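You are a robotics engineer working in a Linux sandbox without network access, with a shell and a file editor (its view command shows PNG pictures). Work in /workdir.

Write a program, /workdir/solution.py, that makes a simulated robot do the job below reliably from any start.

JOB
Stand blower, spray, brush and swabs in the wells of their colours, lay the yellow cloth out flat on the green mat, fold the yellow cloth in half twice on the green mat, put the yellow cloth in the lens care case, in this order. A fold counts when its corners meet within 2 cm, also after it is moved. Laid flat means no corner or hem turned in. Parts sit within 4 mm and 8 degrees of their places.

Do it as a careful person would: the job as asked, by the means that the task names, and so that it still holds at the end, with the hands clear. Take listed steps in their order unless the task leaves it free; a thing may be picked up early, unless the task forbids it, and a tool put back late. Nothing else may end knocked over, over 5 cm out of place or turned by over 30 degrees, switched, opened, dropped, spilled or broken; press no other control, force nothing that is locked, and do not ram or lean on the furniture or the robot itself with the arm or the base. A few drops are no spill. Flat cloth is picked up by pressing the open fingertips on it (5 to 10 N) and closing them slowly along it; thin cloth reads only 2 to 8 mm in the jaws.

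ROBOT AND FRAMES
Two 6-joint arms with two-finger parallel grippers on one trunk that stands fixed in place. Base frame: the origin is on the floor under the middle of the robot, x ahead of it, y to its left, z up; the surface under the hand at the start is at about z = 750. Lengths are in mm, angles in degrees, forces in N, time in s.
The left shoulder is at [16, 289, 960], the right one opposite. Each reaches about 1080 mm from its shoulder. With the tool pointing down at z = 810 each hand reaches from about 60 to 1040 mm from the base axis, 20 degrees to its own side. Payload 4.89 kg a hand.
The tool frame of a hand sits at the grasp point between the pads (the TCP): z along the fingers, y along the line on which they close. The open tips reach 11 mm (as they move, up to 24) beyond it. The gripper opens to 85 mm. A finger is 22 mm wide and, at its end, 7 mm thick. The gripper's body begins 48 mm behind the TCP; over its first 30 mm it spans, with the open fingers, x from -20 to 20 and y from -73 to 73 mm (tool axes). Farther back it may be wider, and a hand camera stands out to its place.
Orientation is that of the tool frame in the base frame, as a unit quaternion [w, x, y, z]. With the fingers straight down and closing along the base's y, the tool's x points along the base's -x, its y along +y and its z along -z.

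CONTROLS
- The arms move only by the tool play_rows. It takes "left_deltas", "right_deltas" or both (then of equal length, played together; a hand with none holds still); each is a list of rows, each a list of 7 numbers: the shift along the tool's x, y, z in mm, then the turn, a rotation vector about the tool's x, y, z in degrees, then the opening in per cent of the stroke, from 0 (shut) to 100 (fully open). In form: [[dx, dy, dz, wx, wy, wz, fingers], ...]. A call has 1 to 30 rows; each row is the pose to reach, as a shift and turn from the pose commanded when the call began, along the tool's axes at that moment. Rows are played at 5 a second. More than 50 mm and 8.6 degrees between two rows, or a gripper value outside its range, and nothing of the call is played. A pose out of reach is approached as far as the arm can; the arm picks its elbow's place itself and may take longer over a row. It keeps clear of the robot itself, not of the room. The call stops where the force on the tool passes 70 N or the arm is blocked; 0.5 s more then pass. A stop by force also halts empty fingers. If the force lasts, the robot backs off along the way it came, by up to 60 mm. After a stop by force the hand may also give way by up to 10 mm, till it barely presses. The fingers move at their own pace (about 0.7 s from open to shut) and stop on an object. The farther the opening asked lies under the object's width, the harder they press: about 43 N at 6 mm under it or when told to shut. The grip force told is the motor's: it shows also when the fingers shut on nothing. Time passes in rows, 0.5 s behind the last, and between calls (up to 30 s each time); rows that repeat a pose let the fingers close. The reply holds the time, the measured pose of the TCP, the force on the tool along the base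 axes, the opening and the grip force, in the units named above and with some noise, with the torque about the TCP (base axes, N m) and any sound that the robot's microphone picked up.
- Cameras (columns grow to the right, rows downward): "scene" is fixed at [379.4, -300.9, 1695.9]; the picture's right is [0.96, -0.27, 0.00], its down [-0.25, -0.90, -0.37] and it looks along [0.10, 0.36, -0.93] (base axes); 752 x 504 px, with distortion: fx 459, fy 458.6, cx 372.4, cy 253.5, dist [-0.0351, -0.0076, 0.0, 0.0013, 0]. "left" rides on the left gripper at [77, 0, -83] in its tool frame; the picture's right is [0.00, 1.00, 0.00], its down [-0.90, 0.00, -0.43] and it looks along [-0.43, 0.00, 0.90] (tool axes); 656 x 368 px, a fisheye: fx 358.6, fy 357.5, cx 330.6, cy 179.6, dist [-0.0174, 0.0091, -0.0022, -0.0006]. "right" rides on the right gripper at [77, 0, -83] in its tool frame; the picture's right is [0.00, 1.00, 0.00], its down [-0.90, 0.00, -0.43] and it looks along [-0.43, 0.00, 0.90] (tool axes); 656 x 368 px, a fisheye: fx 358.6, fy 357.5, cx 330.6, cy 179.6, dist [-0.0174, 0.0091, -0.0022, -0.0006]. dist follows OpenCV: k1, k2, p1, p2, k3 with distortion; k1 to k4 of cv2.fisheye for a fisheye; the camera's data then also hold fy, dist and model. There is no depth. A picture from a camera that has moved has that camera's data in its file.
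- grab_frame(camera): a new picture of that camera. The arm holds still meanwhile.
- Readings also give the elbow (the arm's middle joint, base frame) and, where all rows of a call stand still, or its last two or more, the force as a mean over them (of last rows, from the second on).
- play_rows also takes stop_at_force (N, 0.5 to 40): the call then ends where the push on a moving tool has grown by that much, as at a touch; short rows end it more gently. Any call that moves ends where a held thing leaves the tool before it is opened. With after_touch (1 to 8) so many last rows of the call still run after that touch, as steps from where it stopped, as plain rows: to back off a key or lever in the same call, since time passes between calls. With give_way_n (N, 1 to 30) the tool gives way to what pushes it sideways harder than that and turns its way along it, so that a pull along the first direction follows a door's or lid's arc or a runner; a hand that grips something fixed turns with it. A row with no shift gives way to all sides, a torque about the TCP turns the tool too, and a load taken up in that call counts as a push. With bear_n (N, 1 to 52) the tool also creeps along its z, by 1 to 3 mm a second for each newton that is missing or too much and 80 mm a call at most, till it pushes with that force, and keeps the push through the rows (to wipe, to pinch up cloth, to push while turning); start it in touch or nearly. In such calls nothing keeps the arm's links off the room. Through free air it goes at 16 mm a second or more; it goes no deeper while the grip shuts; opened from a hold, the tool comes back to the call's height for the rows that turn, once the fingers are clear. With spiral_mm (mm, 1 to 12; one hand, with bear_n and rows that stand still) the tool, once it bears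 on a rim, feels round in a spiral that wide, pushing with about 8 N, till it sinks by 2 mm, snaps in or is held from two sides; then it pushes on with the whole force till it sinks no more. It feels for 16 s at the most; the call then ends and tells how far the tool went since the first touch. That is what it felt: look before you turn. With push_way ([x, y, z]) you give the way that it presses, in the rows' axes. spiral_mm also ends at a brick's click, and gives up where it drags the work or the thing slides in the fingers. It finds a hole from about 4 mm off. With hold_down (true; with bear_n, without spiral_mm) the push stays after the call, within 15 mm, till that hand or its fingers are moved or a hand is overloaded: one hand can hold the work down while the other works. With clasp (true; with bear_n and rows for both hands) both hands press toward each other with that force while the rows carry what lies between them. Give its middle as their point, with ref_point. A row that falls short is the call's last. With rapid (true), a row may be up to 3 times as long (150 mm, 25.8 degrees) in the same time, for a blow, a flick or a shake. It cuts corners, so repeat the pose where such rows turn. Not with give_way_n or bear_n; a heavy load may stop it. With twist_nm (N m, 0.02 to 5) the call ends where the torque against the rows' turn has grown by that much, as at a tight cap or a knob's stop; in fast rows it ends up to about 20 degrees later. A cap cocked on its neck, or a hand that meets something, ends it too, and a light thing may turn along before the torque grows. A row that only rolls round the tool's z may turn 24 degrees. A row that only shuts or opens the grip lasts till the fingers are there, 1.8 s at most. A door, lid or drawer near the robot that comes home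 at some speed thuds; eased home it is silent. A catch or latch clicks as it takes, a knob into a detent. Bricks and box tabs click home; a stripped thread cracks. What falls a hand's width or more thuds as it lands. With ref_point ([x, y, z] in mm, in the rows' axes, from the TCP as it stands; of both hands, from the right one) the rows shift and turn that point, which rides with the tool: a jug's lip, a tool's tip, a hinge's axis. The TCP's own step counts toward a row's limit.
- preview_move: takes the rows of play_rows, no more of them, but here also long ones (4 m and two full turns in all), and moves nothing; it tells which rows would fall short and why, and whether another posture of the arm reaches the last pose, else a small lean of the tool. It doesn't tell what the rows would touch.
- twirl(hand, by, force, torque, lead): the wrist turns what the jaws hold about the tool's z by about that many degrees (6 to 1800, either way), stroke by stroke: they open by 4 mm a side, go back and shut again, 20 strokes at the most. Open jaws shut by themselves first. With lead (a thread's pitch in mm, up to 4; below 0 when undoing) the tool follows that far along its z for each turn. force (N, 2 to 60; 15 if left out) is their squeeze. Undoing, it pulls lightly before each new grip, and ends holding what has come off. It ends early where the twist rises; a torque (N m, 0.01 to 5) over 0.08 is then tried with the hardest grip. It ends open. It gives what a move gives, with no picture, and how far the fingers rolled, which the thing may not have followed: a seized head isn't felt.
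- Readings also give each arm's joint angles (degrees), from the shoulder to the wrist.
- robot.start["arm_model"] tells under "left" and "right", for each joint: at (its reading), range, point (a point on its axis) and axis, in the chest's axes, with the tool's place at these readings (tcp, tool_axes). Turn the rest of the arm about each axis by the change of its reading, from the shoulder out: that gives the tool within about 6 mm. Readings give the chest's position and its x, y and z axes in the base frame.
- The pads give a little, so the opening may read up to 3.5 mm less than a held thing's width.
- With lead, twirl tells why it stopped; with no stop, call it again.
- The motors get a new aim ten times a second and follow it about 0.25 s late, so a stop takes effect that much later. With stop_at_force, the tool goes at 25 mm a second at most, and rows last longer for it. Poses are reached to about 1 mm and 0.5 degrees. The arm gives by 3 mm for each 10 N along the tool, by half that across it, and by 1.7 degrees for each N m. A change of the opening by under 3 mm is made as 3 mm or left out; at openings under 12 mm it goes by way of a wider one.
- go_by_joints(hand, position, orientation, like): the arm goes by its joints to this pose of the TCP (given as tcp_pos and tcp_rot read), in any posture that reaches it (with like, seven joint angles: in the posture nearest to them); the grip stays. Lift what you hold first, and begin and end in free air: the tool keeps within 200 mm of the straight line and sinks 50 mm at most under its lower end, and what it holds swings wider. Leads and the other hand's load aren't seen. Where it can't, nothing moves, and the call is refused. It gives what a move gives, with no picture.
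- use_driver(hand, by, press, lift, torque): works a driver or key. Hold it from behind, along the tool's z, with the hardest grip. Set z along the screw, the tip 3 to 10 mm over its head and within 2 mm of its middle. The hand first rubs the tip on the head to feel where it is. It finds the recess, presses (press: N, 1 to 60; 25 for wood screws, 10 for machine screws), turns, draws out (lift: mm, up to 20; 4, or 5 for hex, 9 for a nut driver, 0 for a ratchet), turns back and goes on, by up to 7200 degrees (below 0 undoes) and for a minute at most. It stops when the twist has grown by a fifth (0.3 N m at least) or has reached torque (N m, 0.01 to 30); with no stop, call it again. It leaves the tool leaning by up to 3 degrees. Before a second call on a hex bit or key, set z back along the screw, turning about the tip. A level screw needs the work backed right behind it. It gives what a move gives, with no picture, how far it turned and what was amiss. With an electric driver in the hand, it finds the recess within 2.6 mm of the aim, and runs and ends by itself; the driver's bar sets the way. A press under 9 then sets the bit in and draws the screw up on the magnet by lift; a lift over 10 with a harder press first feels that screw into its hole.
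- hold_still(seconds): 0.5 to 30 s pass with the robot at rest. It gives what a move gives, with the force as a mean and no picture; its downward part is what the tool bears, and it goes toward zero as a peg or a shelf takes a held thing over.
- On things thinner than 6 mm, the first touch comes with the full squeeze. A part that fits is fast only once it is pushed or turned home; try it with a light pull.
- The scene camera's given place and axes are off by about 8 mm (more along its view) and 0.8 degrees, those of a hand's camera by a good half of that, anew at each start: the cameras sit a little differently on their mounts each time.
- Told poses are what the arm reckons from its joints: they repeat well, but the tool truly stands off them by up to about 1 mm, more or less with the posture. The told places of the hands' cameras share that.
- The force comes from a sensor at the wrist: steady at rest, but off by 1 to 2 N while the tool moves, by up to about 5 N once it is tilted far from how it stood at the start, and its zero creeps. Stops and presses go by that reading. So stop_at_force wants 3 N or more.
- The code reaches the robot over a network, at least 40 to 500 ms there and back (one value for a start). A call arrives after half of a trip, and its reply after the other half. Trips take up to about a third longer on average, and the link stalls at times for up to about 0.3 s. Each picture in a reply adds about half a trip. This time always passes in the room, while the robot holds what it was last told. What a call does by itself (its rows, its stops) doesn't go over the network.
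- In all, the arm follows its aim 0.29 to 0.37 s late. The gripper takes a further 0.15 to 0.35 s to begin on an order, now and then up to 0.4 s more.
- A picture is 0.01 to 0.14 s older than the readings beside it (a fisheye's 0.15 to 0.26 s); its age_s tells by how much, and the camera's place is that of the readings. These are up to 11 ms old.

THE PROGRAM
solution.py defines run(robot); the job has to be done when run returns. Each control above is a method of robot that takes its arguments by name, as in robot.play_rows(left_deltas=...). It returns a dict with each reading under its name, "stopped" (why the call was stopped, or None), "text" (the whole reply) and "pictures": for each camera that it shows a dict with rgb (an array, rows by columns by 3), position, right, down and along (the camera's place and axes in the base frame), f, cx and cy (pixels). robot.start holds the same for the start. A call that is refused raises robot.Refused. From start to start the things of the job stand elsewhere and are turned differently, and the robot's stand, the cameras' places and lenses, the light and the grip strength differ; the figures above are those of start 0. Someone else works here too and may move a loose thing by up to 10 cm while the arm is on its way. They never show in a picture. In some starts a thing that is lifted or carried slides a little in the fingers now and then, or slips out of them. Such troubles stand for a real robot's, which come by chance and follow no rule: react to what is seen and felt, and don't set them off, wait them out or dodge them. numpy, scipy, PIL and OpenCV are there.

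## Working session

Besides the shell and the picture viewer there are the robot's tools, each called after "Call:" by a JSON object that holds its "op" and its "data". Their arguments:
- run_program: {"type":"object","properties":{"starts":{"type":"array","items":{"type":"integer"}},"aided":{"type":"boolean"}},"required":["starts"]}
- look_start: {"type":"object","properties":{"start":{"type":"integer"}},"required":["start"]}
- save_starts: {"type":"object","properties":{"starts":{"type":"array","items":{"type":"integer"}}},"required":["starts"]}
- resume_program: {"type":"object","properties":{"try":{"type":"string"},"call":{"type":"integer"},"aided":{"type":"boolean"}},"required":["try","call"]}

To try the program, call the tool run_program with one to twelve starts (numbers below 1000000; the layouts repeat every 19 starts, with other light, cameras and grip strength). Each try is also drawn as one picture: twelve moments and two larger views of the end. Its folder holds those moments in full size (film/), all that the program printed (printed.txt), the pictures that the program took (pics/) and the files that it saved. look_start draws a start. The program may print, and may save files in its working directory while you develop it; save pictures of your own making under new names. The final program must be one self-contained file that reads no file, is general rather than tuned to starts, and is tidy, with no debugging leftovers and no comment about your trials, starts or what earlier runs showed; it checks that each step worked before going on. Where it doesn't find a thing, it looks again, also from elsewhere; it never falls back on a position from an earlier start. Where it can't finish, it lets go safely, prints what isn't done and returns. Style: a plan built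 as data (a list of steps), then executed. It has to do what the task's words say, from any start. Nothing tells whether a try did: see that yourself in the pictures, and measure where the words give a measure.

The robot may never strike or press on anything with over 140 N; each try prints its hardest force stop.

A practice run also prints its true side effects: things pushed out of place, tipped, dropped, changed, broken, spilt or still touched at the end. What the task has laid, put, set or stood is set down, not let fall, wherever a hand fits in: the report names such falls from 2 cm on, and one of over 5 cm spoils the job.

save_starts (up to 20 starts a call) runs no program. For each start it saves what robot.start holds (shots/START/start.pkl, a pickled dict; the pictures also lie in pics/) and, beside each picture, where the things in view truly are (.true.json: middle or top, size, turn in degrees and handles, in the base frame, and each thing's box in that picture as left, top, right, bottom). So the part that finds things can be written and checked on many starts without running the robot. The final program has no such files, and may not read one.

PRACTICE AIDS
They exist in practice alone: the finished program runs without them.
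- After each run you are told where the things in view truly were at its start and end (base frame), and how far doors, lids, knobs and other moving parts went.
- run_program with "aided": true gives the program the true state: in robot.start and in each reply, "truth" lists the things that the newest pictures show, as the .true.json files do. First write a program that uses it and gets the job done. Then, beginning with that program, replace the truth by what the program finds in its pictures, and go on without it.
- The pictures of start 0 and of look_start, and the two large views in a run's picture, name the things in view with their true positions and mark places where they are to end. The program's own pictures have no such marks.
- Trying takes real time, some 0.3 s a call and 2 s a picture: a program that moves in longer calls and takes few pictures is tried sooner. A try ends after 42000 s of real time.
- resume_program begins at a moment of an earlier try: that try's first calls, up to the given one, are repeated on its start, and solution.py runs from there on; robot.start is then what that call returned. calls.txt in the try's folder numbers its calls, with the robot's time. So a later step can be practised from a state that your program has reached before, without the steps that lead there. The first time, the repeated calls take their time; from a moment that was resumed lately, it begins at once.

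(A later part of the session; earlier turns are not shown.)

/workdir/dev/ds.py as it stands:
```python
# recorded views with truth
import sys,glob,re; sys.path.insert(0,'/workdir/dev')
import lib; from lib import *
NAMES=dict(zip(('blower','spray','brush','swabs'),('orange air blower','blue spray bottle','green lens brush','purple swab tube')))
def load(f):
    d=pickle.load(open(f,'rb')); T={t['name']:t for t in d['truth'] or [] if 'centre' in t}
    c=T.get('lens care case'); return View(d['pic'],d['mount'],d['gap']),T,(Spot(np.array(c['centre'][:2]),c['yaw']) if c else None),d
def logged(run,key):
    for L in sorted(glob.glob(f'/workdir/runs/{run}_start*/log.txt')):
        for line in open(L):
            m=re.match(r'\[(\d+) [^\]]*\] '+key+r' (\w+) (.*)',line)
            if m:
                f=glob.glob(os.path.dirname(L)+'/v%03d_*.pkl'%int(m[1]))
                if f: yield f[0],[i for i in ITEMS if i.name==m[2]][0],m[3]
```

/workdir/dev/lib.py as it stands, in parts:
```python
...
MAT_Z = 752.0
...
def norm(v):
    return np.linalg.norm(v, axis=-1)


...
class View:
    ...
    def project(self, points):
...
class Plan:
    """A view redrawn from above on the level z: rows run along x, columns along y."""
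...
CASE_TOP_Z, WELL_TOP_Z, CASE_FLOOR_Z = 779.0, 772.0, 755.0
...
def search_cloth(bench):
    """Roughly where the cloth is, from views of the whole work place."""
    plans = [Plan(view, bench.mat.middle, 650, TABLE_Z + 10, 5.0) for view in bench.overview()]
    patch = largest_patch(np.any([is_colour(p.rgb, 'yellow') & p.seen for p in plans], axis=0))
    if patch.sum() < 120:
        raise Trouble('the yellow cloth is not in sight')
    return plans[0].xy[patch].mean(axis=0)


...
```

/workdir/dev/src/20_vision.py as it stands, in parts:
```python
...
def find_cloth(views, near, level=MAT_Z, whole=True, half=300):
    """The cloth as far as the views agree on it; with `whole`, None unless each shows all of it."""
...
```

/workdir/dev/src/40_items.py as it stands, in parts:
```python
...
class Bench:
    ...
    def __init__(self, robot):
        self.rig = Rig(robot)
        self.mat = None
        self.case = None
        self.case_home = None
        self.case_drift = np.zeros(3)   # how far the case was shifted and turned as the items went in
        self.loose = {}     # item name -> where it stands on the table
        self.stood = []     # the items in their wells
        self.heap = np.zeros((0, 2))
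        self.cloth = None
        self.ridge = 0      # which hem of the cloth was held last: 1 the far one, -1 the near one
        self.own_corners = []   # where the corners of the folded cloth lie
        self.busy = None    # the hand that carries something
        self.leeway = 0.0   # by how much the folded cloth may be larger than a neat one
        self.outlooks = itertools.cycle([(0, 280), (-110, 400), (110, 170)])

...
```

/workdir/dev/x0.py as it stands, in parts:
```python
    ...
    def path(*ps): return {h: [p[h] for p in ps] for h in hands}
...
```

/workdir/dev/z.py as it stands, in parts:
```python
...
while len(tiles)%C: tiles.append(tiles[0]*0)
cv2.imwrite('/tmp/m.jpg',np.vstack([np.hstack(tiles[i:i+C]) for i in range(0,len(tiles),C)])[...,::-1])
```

```bash
cd /workdir/dev; cat > /tmp/pk2.py <<'E'
import sys; sys.path.insert(0,'/workdir/dev')
from ds import *
rows=pickle.load(open('/tmp/pk.pkl','rb')); kind=sys.argv[1]; tiles=[]; seen=set()
sel=[r for r in rows if r[1]==kind and r[0]>=sys.argv[2] and r[2]<60 and r[3]]
for r in sorted(sel,key=lambda r:r[2]):
    if (r[0],r[2]) in seen: continue
    seen.add((r[0],r[2]))
    v,T,c,d=load(r[3][-1]); t=[x for x in d['truth'] if x['name']=='yellow cloth'][0]; oc=np.array(t['own_corners'],float)
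    lev=CASE_FLOOR_Z if kind=='tray' else MAT_Z
    vs=[load(f)[0] for f in r[3]]
    near=np.array(t['centre'][:2]) if 'centre' in t else np.array(t['middle'][:2]) if 'middle' in t else np.array(t['top'][:2])
    cl=find_cloth(vs,near,lev)
    if cl is None: continue
    p=Plan(v,cl.middle,85,lev+5,0.55); im=p.rgb.copy()
    g=im.astype(np.float32); g=np.clip((g-cv2.GaussianBlur(g,(0,0),10))*2.0+g,0,255).astype(np.uint8); im=g
    for j,q in enumerate(oc):
        ij=((q[:2]-p.origin)/p.step).astype(int); cv2.circle(im,(int(ij[1]),int(ij[0])),2,(255,0,0),-1); cv2.putText(im,f'{q[2]-lev:.0f}',(int(ij[1])+3,int(ij[0])-3),0,.35,(0,0,255),1)
    cv2.putText(im,f'{r[0][:3]}/{r[0][-3:]} G{r[2]} {cl.size[0]:.0f}x{cl.size[1]:.0f} f{cl.area/cl.size.prod():.3f}',(3,12),0,.45,(255,255,255),1); tiles.append(im)
C=6
while len(tiles)%C: tiles.append(tiles[0]*0)
cv2.imwrite('/tmp/m.jpg',np.vstack([np.hstack(tiles[i:i+C]) for i in range(0,len(tiles),C)])[...,::-1])
E
python3 /tmp/pk2.py fold2 042
```

```text
(no output)
```

View /tmp/m.jpg

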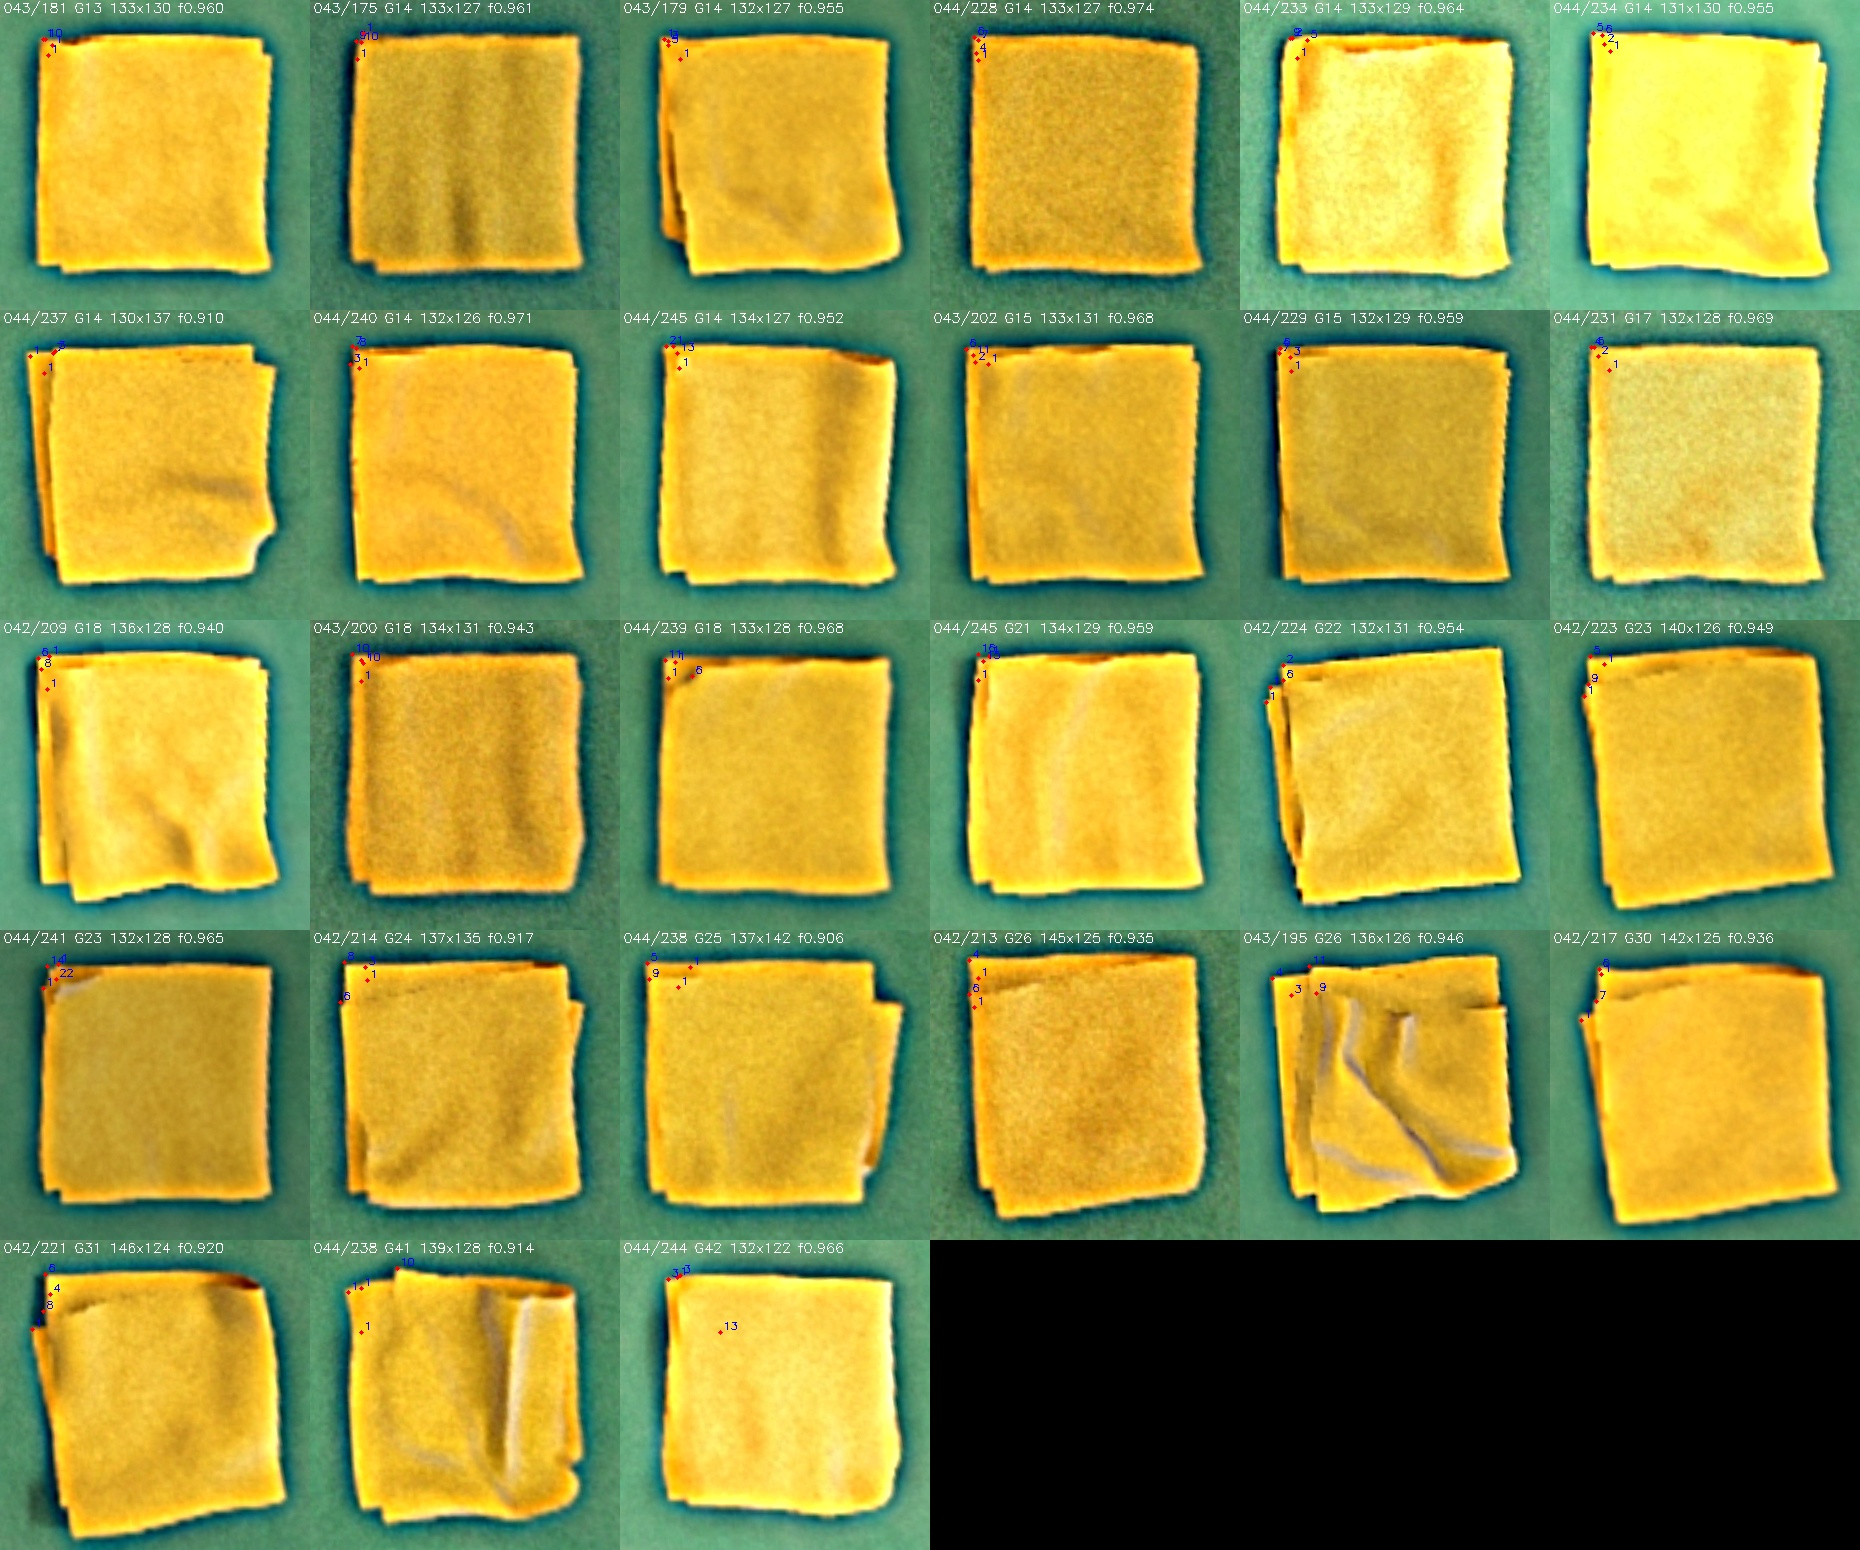

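```bash
cd /workdir; for s in 239 241 244 245; do echo == $s; grep "TRUE\|DONE lay\|DONE fold\|TAUT\|PINCH" runs/044_start$s/log.txt | grep -B4 -A18 "DONE lay" | cut -c1-190 | sed 's/\[\([0-9]*\) [^]]*\]/\1/' | tail -n 24 | grep -v "pressed\|dragged"; done
```

```text
== 239
318 PINCH [2.3, 2.3] [2.3, 2.3]
320 TAUT 221.12 2.3 2.3 lay 0.0
330 TRUE seen [[444, -75, 753], [678, -72, 755], [675, 172, 753], [443, 167, 753]] open 0.96 top 769.0 sides [234.0, 244.0, 232.0, 242.0]
337 TRUE seen [[418, -76, 753], [662, -73, 753], [664, 171, 753], [418, 169, 753]] open 0.99 top 762.0 sides [244.0, 244.0, 246.0, 245.0]
337 DONE lay the cloth out flat
344 PINCH [2.3, 2.3] [2.3, 2.3]
345 TRUE hanging [[345, -96, 776], [345, -93, 780], [349, 153, 782], [356, 136, 792]] open 0.12 top 899.0 sides [5.0, 246.0, 21.0, 233.0]
348 TRUE held [[563, -83, 754], [560, -78, 754], [421, 123, 761], [439, 117, 755]] open 0.48 top 774.0 sides [6.0, 244.0, 20.0, 235.0]
354 TRUE seen [[563, -83, 754], [560, -78, 754], [421, 123, 761], [439, 117, 755]] open 0.52 top 766.0 sides [6.0, 244.0, 20.0, 235.0]
354 TRUE fold1 [[563, -83, 754], [560, -78, 754], [421, 123, 761], [439, 117, 755]] open 0.52 top 766.0 sides [6.0, 244.0, 20.0, 235.0]
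354 DONE fold the cloth in half
367 PINCH [2.8, 3.7] [2.3, 3.7]
368 TRUE hem pinched [[551, -66, 755], [551, -65, 753], [430, 108, 764], [448, 104, 755]] open 0.45 top 788.0 sides [2.0, 211.0, 21.0, 199.0]
371 TAUT2 88.92 97.41 [2.3, 3.7]
372 TRUE taut [[532, -45, 755], [534, -44, 753], [445, 84, 762], [463, 80, 755]] open 0.33 top 838.0 sides [3.0, 156.0, 20.0, 143.0]
373 TRUE hanging [[348, 4, 780], [355, -8, 775], [333, -11, 775], [342, 7, 789]] open 0.12 top 903.0 sides [15.0, 22.0, 25.0, 11.0]
376 TRUE held [[462, -10, 753], [452, -6, 753], [452, -12, 764], [461, 3, 758]] open 0.26 top 784.0 sides [11.0, 13.0, 18.0, 14.0]
382 TRUE seen [[462, -10, 753], [453, -6, 753], [452, -12, 763], [461, 3, 758]] open 0.27 top 771.0 sides [10.0, 12.0, 18.0, 14.0]
382 TRUE fold2 [[462, -10, 753], [453, -6, 753], [452, -12, 763], [461, 3, 758]] open 0.27 top 771.0 sides [10.0, 12.0, 18.0, 14.0]
382 DONE fold the cloth in half again
400 TRUE scooped [[462, -10, 753], [449, -5, 753], [448, -10, 764], [457, 5, 758]] open 0.24 top 781.0 sides [14.0, 12.0, 18.0, 17.0]
== 241
--
259 PINCH [2.5, 2.5] [2.5, 2.5]
261 TAUT 216.9 2.5 2.5 lay 0.0
268 TRUE seen [[544, -82, 753], [771, -76, 754], [776, 166, 753], [549, 159, 768]] open 0.96 top 768.0 sides [227.0, 242.0, 228.0, 242.0]
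275 TRUE seen [[520, -77, 753], [760, -75, 753], [768, 168, 753], [524, 169, 763]] open 1.0 top 763.0 sides [240.0, 243.0, 244.0, 246.0]
275 DONE lay the cloth out flat
282 PINCH [2.5, 2.5] [2.5, 2.5]
283 TRUE hanging [[442, -95, 778], [444, -88, 789], [441, 156, 784], [432, 150, 780]] open 0.11 top 900.0 sides [13.0, 244.0, 12.0, 245.0]
286 TRUE held [[666, -79, 771], [666, -70, 764], [521, 123, 760], [525, 118, 768]] open 0.49 top 775.0 sides [11.0, 241.0, 10.0, 242.0]
292 TRUE seen [[665, -79, 771], [666, -70, 764], [521, 123, 760], [525, 117, 769]] open 0.52 top 771.0 sides [11.0, 241.0, 12.0, 241.0]
292 TRUE fold1 [[665, -79, 771], [666, -70, 764], [521, 123, 760], [525, 117, 769]] open 0.52 top 771.0 sides [11.0, 241.0, 12.0, 241.0]
292 DONE fold the cloth in half
305 PINCH [3.1, 3.1] [2.8, 3.1]
306 TRUE hem pinched [[659, -62, 768], [656, -54, 763], [531, 108, 760], [538, 103, 770]] open 0.45 top 794.0 sides [10.0, 205.0, 13.0, 205.0]
309 TAUT2 90.78 91.68 [2.8, 3.1]
310 TRUE taut [[636, -43, 764], [635, -34, 762], [548, 79, 763], [550, 75, 766]] open 0.33 top 840.0 sides [9.0, 143.0, 5.0, 146.0]
311 TRUE hanging [[472, -7, 780], [465, -1, 780], [433, -12, 775], [411, -11, 794]] open 0.11 top 901.0 sides [9.0, 34.0, 29.0, 63.0]
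314 TRUE held [[567, -17, 753], [554, -9, 753], [555, -14, 767], [562, -10, 774]] open 0.26 top 782.0 sides [15.0, 15.0, 11.0, 23.0]
320 TRUE seen [[567, -17, 753], [554, -9, 753], [555, -15, 766], [562, -10, 774]] open 0.27 top 774.0 sides [15.0, 14.0, 12.0, 23.0]
320 TRUE fold2 [[567, -17, 753], [554, -9, 753], [555, -15, 766], [562, -10, 774]] open 0.27 top 774.0 sides [15.0, 14.0, 12.0, 23.0]
320 DONE fold the cloth in half again
338 TRUE scooped [[567, -17, 753], [554, -9, 753], [551, -14, 766], [559, -10, 774]] open 0.24 top 783.0 sides [15.0, 14.0, 12.0, 24.0]
== 244
170 TAUT 204.0 2.3 2.3 lay 0.0
180 TRUE seen [[595, -131, 753], [835, -121, 760], [828, 115, 753], [594, 110, 753]] open 0.96 top 767.0 sides [240.0, 236.0, 234.0, 241.0]
187 TRUE seen [[568, -124, 753], [807, -119, 755], [814, 118, 753], [570, 117, 753]] open 0.99 top 764.0 sides [239.0, 237.0, 244.0, 241.0]
194 TRUE seen [[558, -129, 753], [800, -121, 755], [807, 116, 753], [560, 118, 753]] open 1.0 top 764.0 sides [242.0, 237.0, 247.0, 247.0]
194 DONE lay the cloth out flat
201 PINCH [2.3, 2.3] [2.3, 2.3]
202 TRUE hanging [[502, -143, 778], [500, -137, 781], [495, 101, 780], [495, 98, 779]] open 0.11 top 900.0 sides [7.0, 238.0, 3.0, 241.0]
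205 TRUE held [[714, -133, 762], [712, -121, 762], [570, 72, 754], [571, 68, 755]] open 0.48 top 774.0 sides [12.0, 240.0, 4.0, 247.0]
211 TRUE seen [[714, -133, 762], [712, -121, 762], [570, 72, 754], [571, 68, 755]] open 0.52 top 765.0 sides [12.0, 240.0, 4.0, 247.0]
211 TRUE fold1 [[714, -133, 762], [712, -121, 762], [570, 72, 754], [571, 68, 755]] open 0.52 top 765.0 sides [12.0, 240.0, 4.0, 247.0]
211 DONE fold the cloth in half
224 PINCH [5.3, 3.4] [5.3, 3.4]
225 TRUE hem pinched [[702, -117, 763], [702, -107, 762], [577, 55, 756], [585, 56, 757]] open 0.45 top 784.0 sides [10.0, 205.0, 8.0, 209.0]
228 TAUT2 89.36 91.64 [5.3, 3.4]
229 TRUE taut [[686, -97, 761], [687, -87, 762], [592, 28, 753], [600, 29, 754]] open 0.35 top 835.0 sides [10.0, 149.0, 8.0, 153.0]
230 TRUE hanging [[509, -38, 780], [502, -60, 781], [490, -54, 778], [494, -40, 785]] open 0.15 top 902.0 sides [23.0, 14.0, 16.0, 16.0]
233 TRUE held [[635, -35, 765], [605, -59, 753], [606, -64, 755], [605, -57, 755]] open 0.25 top 782.0 sides [40.0, 5.0, 7.0, 39.0]
239 TRUE seen [[635, -35, 765], [605, -59, 753], [606, -64, 755], [604, -57, 755]] open 0.26 top 777.0 sides [40.0, 5.0, 7.0, 39.0]
239 TRUE fold2 [[635, -35, 765], [605, -59, 753], [606, -64, 755], [604, -57, 755]] open 0.26 top 777.0 sides [40.0, 5.0, 7.0, 39.0]
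239 DONE fold the cloth in half again
257 TRUE scooped [[632, -36, 766], [606, -59, 753], [604, -64, 754], [610, -56, 756]] open 0.24 top 779.0 sides [37.0, 5.0, 10.0, 31.0]
== 245
--
292 TAUT 216.9 2.1 2.3 lay 0.0
302 TRUE seen [[822, -124, 755], [600, -117, 766], [592, 121, 757], [832, 118, 759]] open 0.96 top 769.0 sides [222.0, 238.0, 240.0, 242.0]
312 TRUE seen [[820, -119, 753], [594, -117, 764], [588, 118, 761], [822, 124, 760]] open 0.95 top 766.0 sides [226.0, 235.0, 234.0, 243.0]
319 TRUE seen [[808, -127, 753], [568, -124, 762], [565, 119, 758], [811, 118, 760]] open 0.99 top 762.0 sides [240.0, 243.0, 246.0, 245.0]
319 DONE lay the cloth out flat
326 PINCH [3.6, 2.3] [2.7, 2.3]
327 TRUE hanging [[495, -149, 790], [480, -137, 782], [492, 103, 779], [525, 88, 782]] open 0.13 top 898.0 sides [21.0, 240.0, 36.0, 239.0]
330 TRUE held [[712, -133, 757], [713, -124, 766], [571, 72, 760], [570, 69, 753]] open 0.49 top 774.0 sides [13.0, 242.0, 8.0, 247.0]
336 TRUE seen [[712, -133, 756], [710, -124, 766], [571, 72, 761], [570, 69, 753]] open 0.52 top 768.0 sides [14.0, 240.0, 9.0, 247.0]
336 TRUE fold1 [[712, -133, 756], [710, -124, 766], [571, 72, 761], [570, 69, 753]] open 0.52 top 768.0 sides [14.0, 240.0, 9.0, 247.0]
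336 DONE fold the cloth in half
349 PINCH [3.6, 3.1] [2.7, 3.1]
350 TRUE hem pinched [[700, -120, 756], [699, -110, 766], [583, 54, 758], [580, 55, 753]] open 0.44 top 794.0 sides [14.0, 201.0, 6.0, 212.0]
353 TAUT2 89.24 102.34 [2.7, 3.1]
354 TRUE taut [[676, -99, 758], [679, -89, 764], [597, 22, 758], [592, 25, 753]] open 0.31 top 840.0 sides [12.0, 138.0, 8.0, 150.0]
355 TRUE hanging [[508, -69, 774], [512, -58, 785], [482, -59, 783], [502, -67, 776]] open 0.11 top 904.0 sides [16.0, 30.0, 23.0, 7.0]
358 TRUE held [[604, -67, 753], [615, -64, 753], [608, -65, 765], [603, -71, 754]] open 0.25 top 783.0 sides [11.0, 14.0, 13.0, 4.0]
364 TRUE seen [[604, -67, 753], [616, -64, 753], [608, -65, 765], [604, -71, 754]] open 0.26 top 783.0 sides [12.0, 14.0, 13.0, 4.0]
364 TRUE fold2 [[604, -67, 753], [616, -64, 753], [608, -65, 765], [604, -71, 754]] open 0.26 top 783.0 sides [12.0, 14.0, 13.0, 4.0]
364 DONE fold the cloth in half again
382 TRUE scooped [[602, -67, 753], [615, -64, 753], [606, -66, 765], [603, -71, 753]] open 0.24 top 783.0 sides [13.0, 15.0, 13.0, 4.0]
```

```bash
cd /workdir; grep -c PEER runs/*/log.txt | grep -v ":0" | tr '\n' ' '; echo; grep -n "^def find_cloth" -B75 -A45 dev/src/20_vision.py
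```

```text
runs/038_start190/log.txt:2 runs/038_start191/log.txt:2 runs/038_start193/log.txt:2 runs/038_start195/log.txt:2 runs/038_start196/log.txt:2 runs/038_start199/log.txt:2 runs/038_start200/log.txt:2 runs/038_start201/log.txt:2 runs/038_start204/log.txt:2 runs/038_start206/log.txt:2 runs/041_start172/log.txt:2 runs/041_start173/log.txt:2 runs/041_start178/log.txt:2 runs/041_start181/log.txt:2 runs/041_start184/log.txt:2 
443-        return Sight(foot + at(x[2:], 0), swung(UP, x[:2]))
444-
445-    best, share = climb(lambda x: patch.overlap(sight(x)) - 0.004 * norm(x[2:]) ** 2, np.zeros(4), [4, 4, 1, 1])
446-    note('stands', item.name, norm(best[:2]), best[2:], share)
447-    return share > (0.65 if seated else 0.5) and norm(best[:2]) < tilt
448-
449-
450-def slid_by(view, item, foot, case, allowance):
451-    """How far a held item has slid down from where its foot should be; None if it is far down or askew."""
452-    patch = Patch(view, item, foot + 30 * UP, case)
453-    overlap, slide = max((patch.overlap(Sight(foot - slide * UP, UP)), slide) for slide in range(-3, 20))
454-    note('slid', item.name, slide, overlap)
455-    return slide if overlap > (0.55 if item.colour == 'orange' else 0.77) - allowance and slide < 9 else None
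456-
457-
458-# ---------------------------------------------------------------- the cloth
459-
460-CLOTH_SIDE = 246.0
461-SPACING = 2.0       # between the points of an outline
462-
463-# inward: heading of the bisector into the cloth; rise: how far two views of it differ, nil where it lies flat.
464-Corner = namedtuple('Corner', 'tip inward angle rise index')
465-# outline: anticlockwise from above; middle, size, angle: the smallest rectangle round it.
466-Cloth = namedtuple('Cloth', 'outline corners area middle size angle')
467-
468-
469-def cross(a, b):
470-    return a[..., 0] * b[..., 1] - a[..., 1] * b[..., 0]
471-
472-
473-def area_of(outline):
474-    return cross(outline, np.roll(outline, -1, axis=0)).sum() / 2
475-
476-
477-def line_through(points):
478-    """A point and the direction of the best line through points."""
479-    middle = points.mean(axis=0)
480-    way = np.linalg.svd(points - middle, full_matrices=False)[2][0]
481-    return middle, way * np.sign(way @ (points[-1] - points[0]))
482-
483-
484-def meeting(a, b):
485-    return a[0] + a[1] * cross(b[0] - a[0], b[1]) / cross(a[1], b[1])
486-
487-
488-def yellow_patch(plan):
489-    yellow = ndimage.binary_opening(is_colour(cv2.GaussianBlur(plan.rgb, (0, 0), 0.8), 'yellow'), np.ones((3, 3)))
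490-    return ndimage.binary_fill_holes(largest_patch(yellow & plan.seen))
491-
492-
493-def outline_of(plan, patch):
494-    contours, _ = cv2.findContours(patch.astype(np.uint8), cv2.RETR_EXTERNAL, cv2.CHAIN_APPROX_NONE)
495-    points = ndimage.gaussian_filter1d(plan.place(contours[0][:, 0]), 1.5, axis=0, mode='wrap')
496-    points = points if area_of(points) > 0 else points[::-1]
497-    points = np.vstack([points, points[:1]])
498-    along = np.concatenate([[0], np.cumsum(norm(np.diff(points, axis=0)))])
499-    return np.column_stack([np.interp(np.arange(0, along[-1], SPACING), along, c) for c in points.T])
500-
501-
502-def corners_of(outline, rises):
503-    """The pointed places of an outline."""
504-    before, after = outline - np.roll(outline, 9, axis=0), np.roll(outline, -9, axis=0) - outline
505-    turns = np.degrees(np.arctan2(cross(before, after), (before * after).sum(axis=1)))
506-    rises = ndimage.uniform_filter1d(rises, 31, mode='wrap')
507-    corners = []
508-    for index in np.flatnonzero((turns > 35) & (turns == ndimage.maximum_filter1d(turns, 15, mode='wrap'))):
509-        one, two = (line_through(outline.take(index + way * np.arange(2, 17), axis=0, mode='wrap')) for way in (1, -1))
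510-        angle = wrap(heading(two[1]) - heading(one[1]), 180)
511-        if 20 < angle < 150:
512-            tip = meeting(one, two)
513-            tip = tip if norm(tip - outline[index]) < 5 else outline[index]
514-            corners.append(Corner(tip, heading(one[1]) + angle / 2, angle, rises[index], index))
515-    return corners
516-
517-
518:def find_cloth(views, near, level=MAT_Z, whole=True, half=300):
519-    """The cloth as far as the views agree on it; with `whole`, None unless each shows all of it."""
520-    plans = [Plan(view, near, half, level + 2) for view in views]
521-    patches = [yellow_patch(plan) for plan in plans]
522-    if whole and any((patch & ~ndimage.binary_erosion(plan.seen, iterations=3)).any() for plan, patch in zip(plans, patches)):
523-        return None
524-    common = largest_patch(np.all(patches, axis=0))
525-    if common.sum() < 3000:
526-        return None
527-    outline = outline_of(plans[0], common)
528-    rises = plans[0].read(ndimage.distance_transform_edt(np.any(patches, axis=0)), outline) - 1
529-    middle, size, angle = cv2.minAreaRect(outline.astype(np.float32))
530-    size = size[::-1] if abs(wrap(angle, 0, 180)) > 45 else size
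531-    return Cloth(outline, corners_of(outline, rises), common.sum(), np.array(middle), np.array(size), wrap(angle, 0, 90))
532-
533-
534-def corner_near(cloth, xy, within):
535-    corners = [c for c in (cloth.corners if cloth else []) if norm(c.tip - xy) < within]
536-    return min(corners, key=lambda c: norm(c.tip - xy), default=None)
537-
538-
539-def is_flat(cloth, allowance):
540-    """Four square corners, a full side apart, round the full area: no corner or hem is turned in."""
541-    tips = np.array([c.tip for c in cloth.corners if abs(c.angle - 90) < 13 + 1.5 * allowance]).reshape(-1, 2)
542-    return (len(tips) == 4 and np.abs(norm(tips - np.roll(tips, 1, axis=0)) - CLOTH_SIDE).max() < 7 + allowance
543-            and cloth.area > CLOTH_SIDE * (CLOTH_SIDE - 4 - 0.7 * allowance))
```

```bash
cd /workdir; cat > /tmp/peer.py <<'E'
import sys; sys.path.insert(0,'/workdir/dev')
from ds import *
tiles=[]
for lg in sorted(glob.glob('/workdir/runs/0[34]*/log.txt')):
    for l in open(lg):
        m=re.match(r'\[(\d+) .*PEER',l)
        if m:
            v,T,c,d=load(lg[:-7]+'v%03d_right.pkl'%int(m[1])); t=[x for x in d['truth'] if x['name']=='yellow cloth'][0]; oc=np.array(t['own_corners'],float)
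            uv=v.project(oc); mm=np.median(uv,axis=0).round().astype(int); H=55; Z=3
            im=cv2.copyMakeBorder(v.rgb,H+500,H+500,H+500,H+500,cv2.BORDER_CONSTANT)[mm[1]+500:mm[1]+500+2*H,mm[0]+500:mm[0]+500+2*H]
            im=cv2.resize(im,None,fx=Z,fy=Z,interpolation=cv2.INTER_CUBIC)
            for j,p in enumerate(uv):
                q=((p-mm+H+.5)*Z).astype(int); cv2.circle(im,tuple(q.tolist()),2,(255,0,0),-1)
            g=max(norm(a-b) for a,b in itertools.combinations(oc,2))
            cv2.putText(im,f'{lg[14:17]}/{lg[23:26]} G{g:.0f}',(3,12),0,.45,(255,255,255),1); tiles.append(im)
C=6
while len(tiles)%C: tiles.append(tiles[0]*0)
cv2.imwrite('/tmp/m.jpg',np.vstack([np.hstack(tiles[i:i+C]) for i in range(0,len(tiles),C)])[...,::-1])
E
python3 /tmp/peer.py
```

```text
(no output)
```

View /tmp/m.jpg

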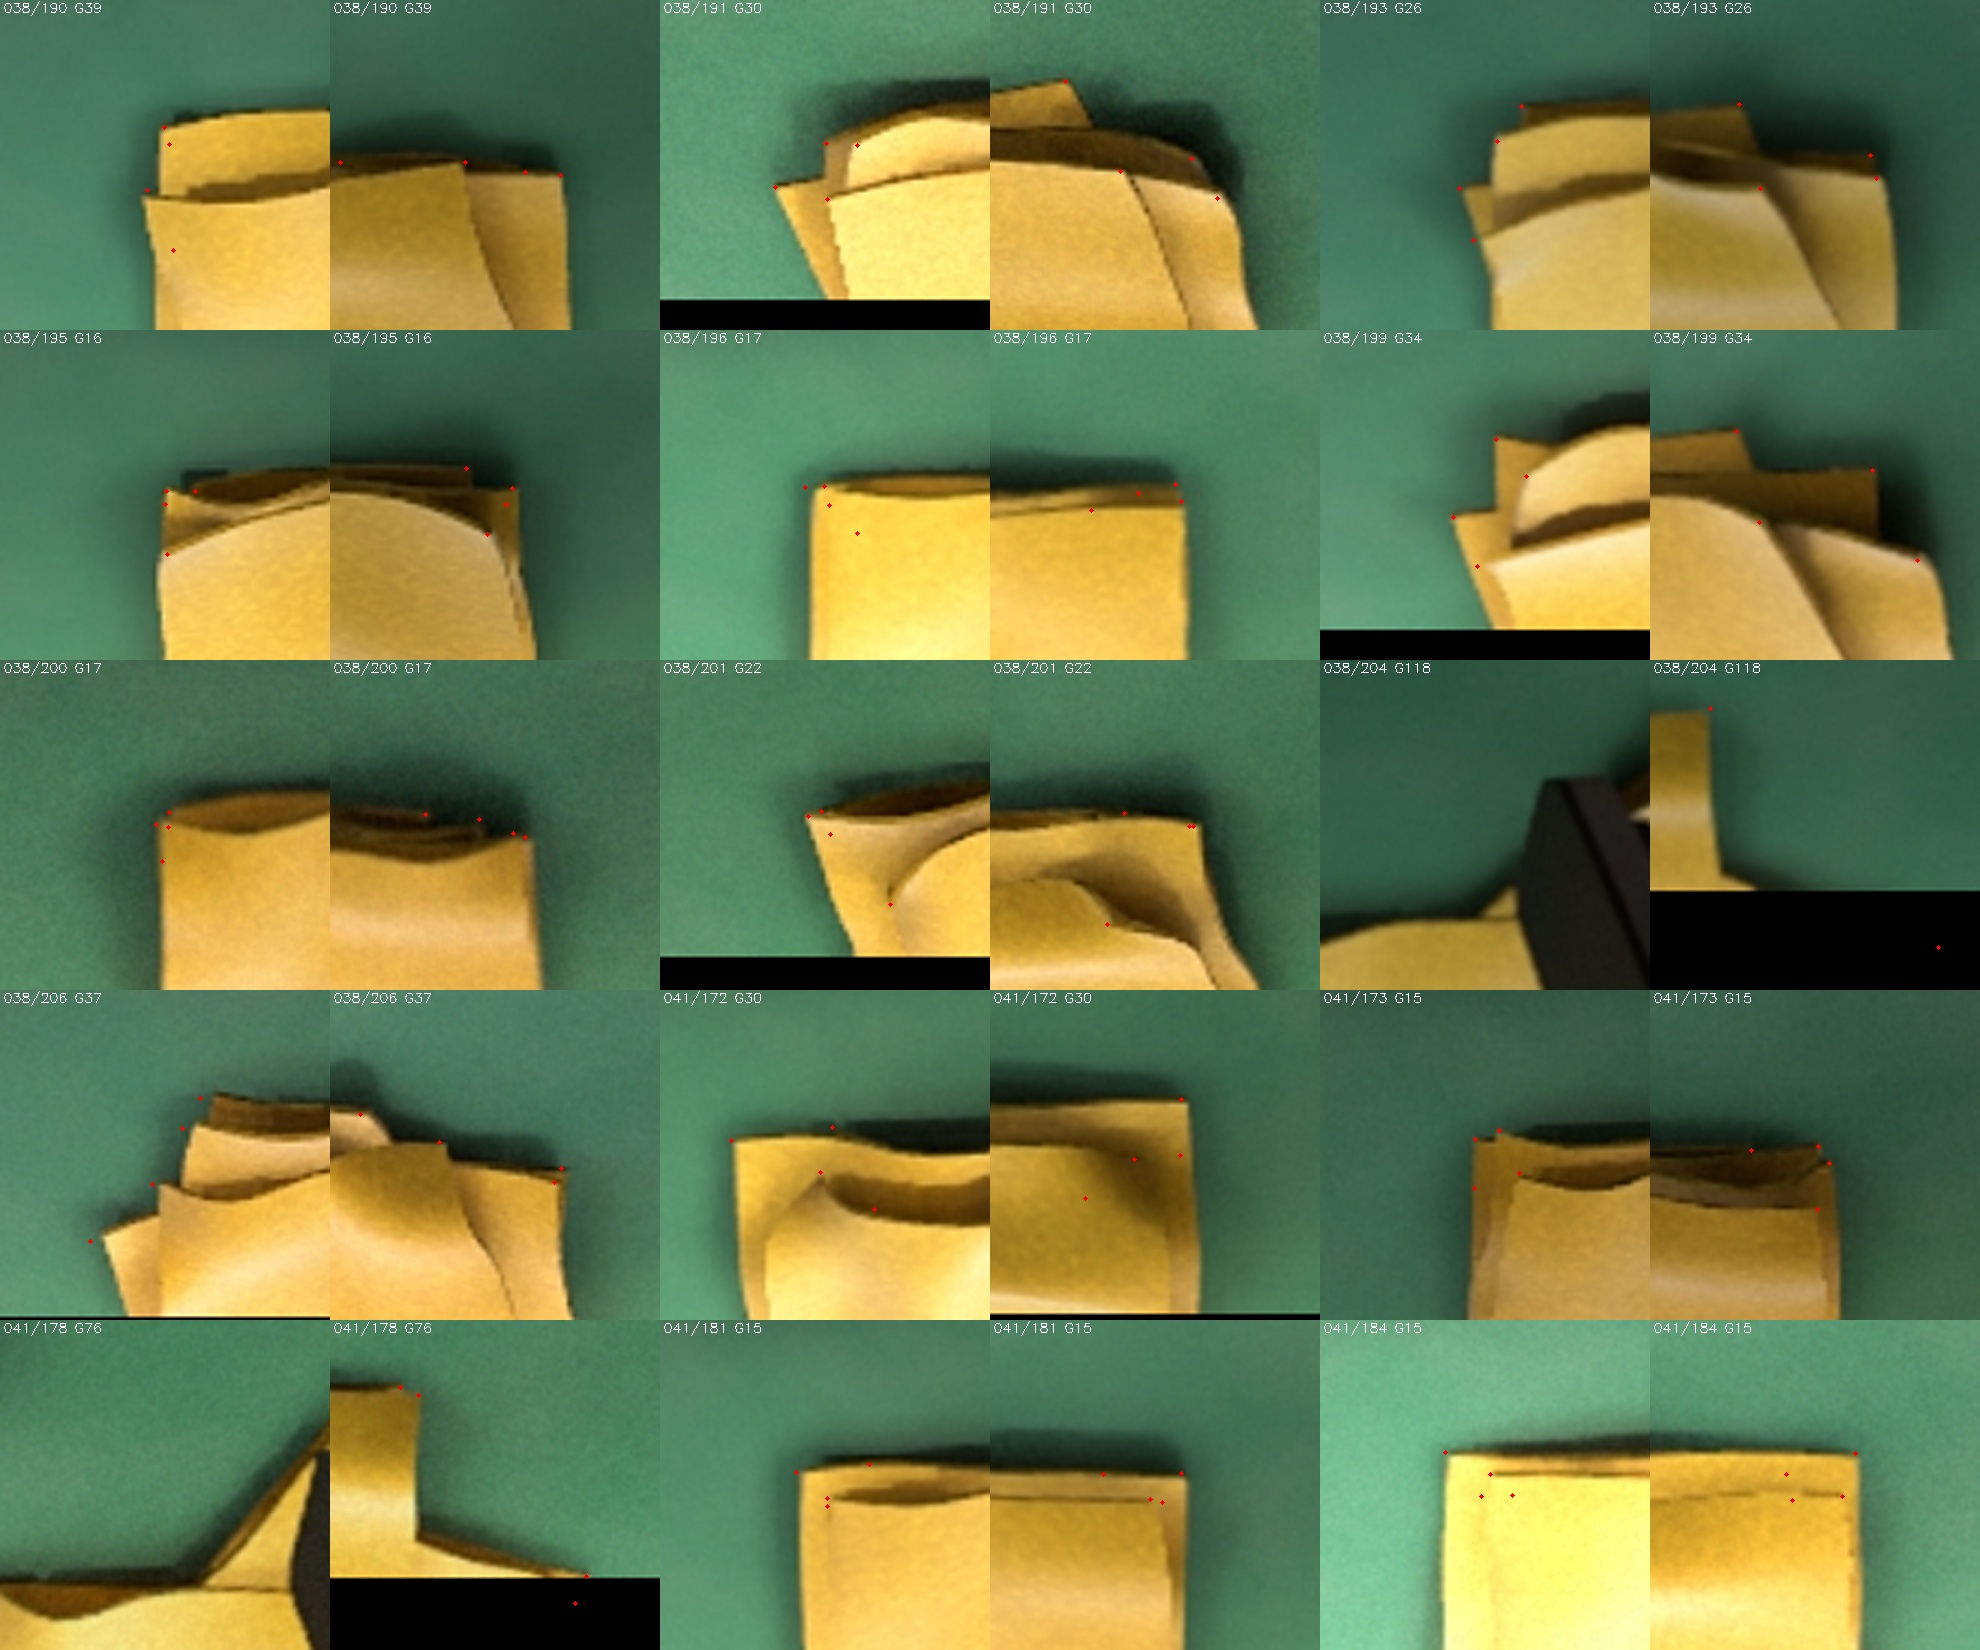

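```bash
cd /workdir; python3 /tmp/pk2.py tray 038
```

```text
(no output)
```

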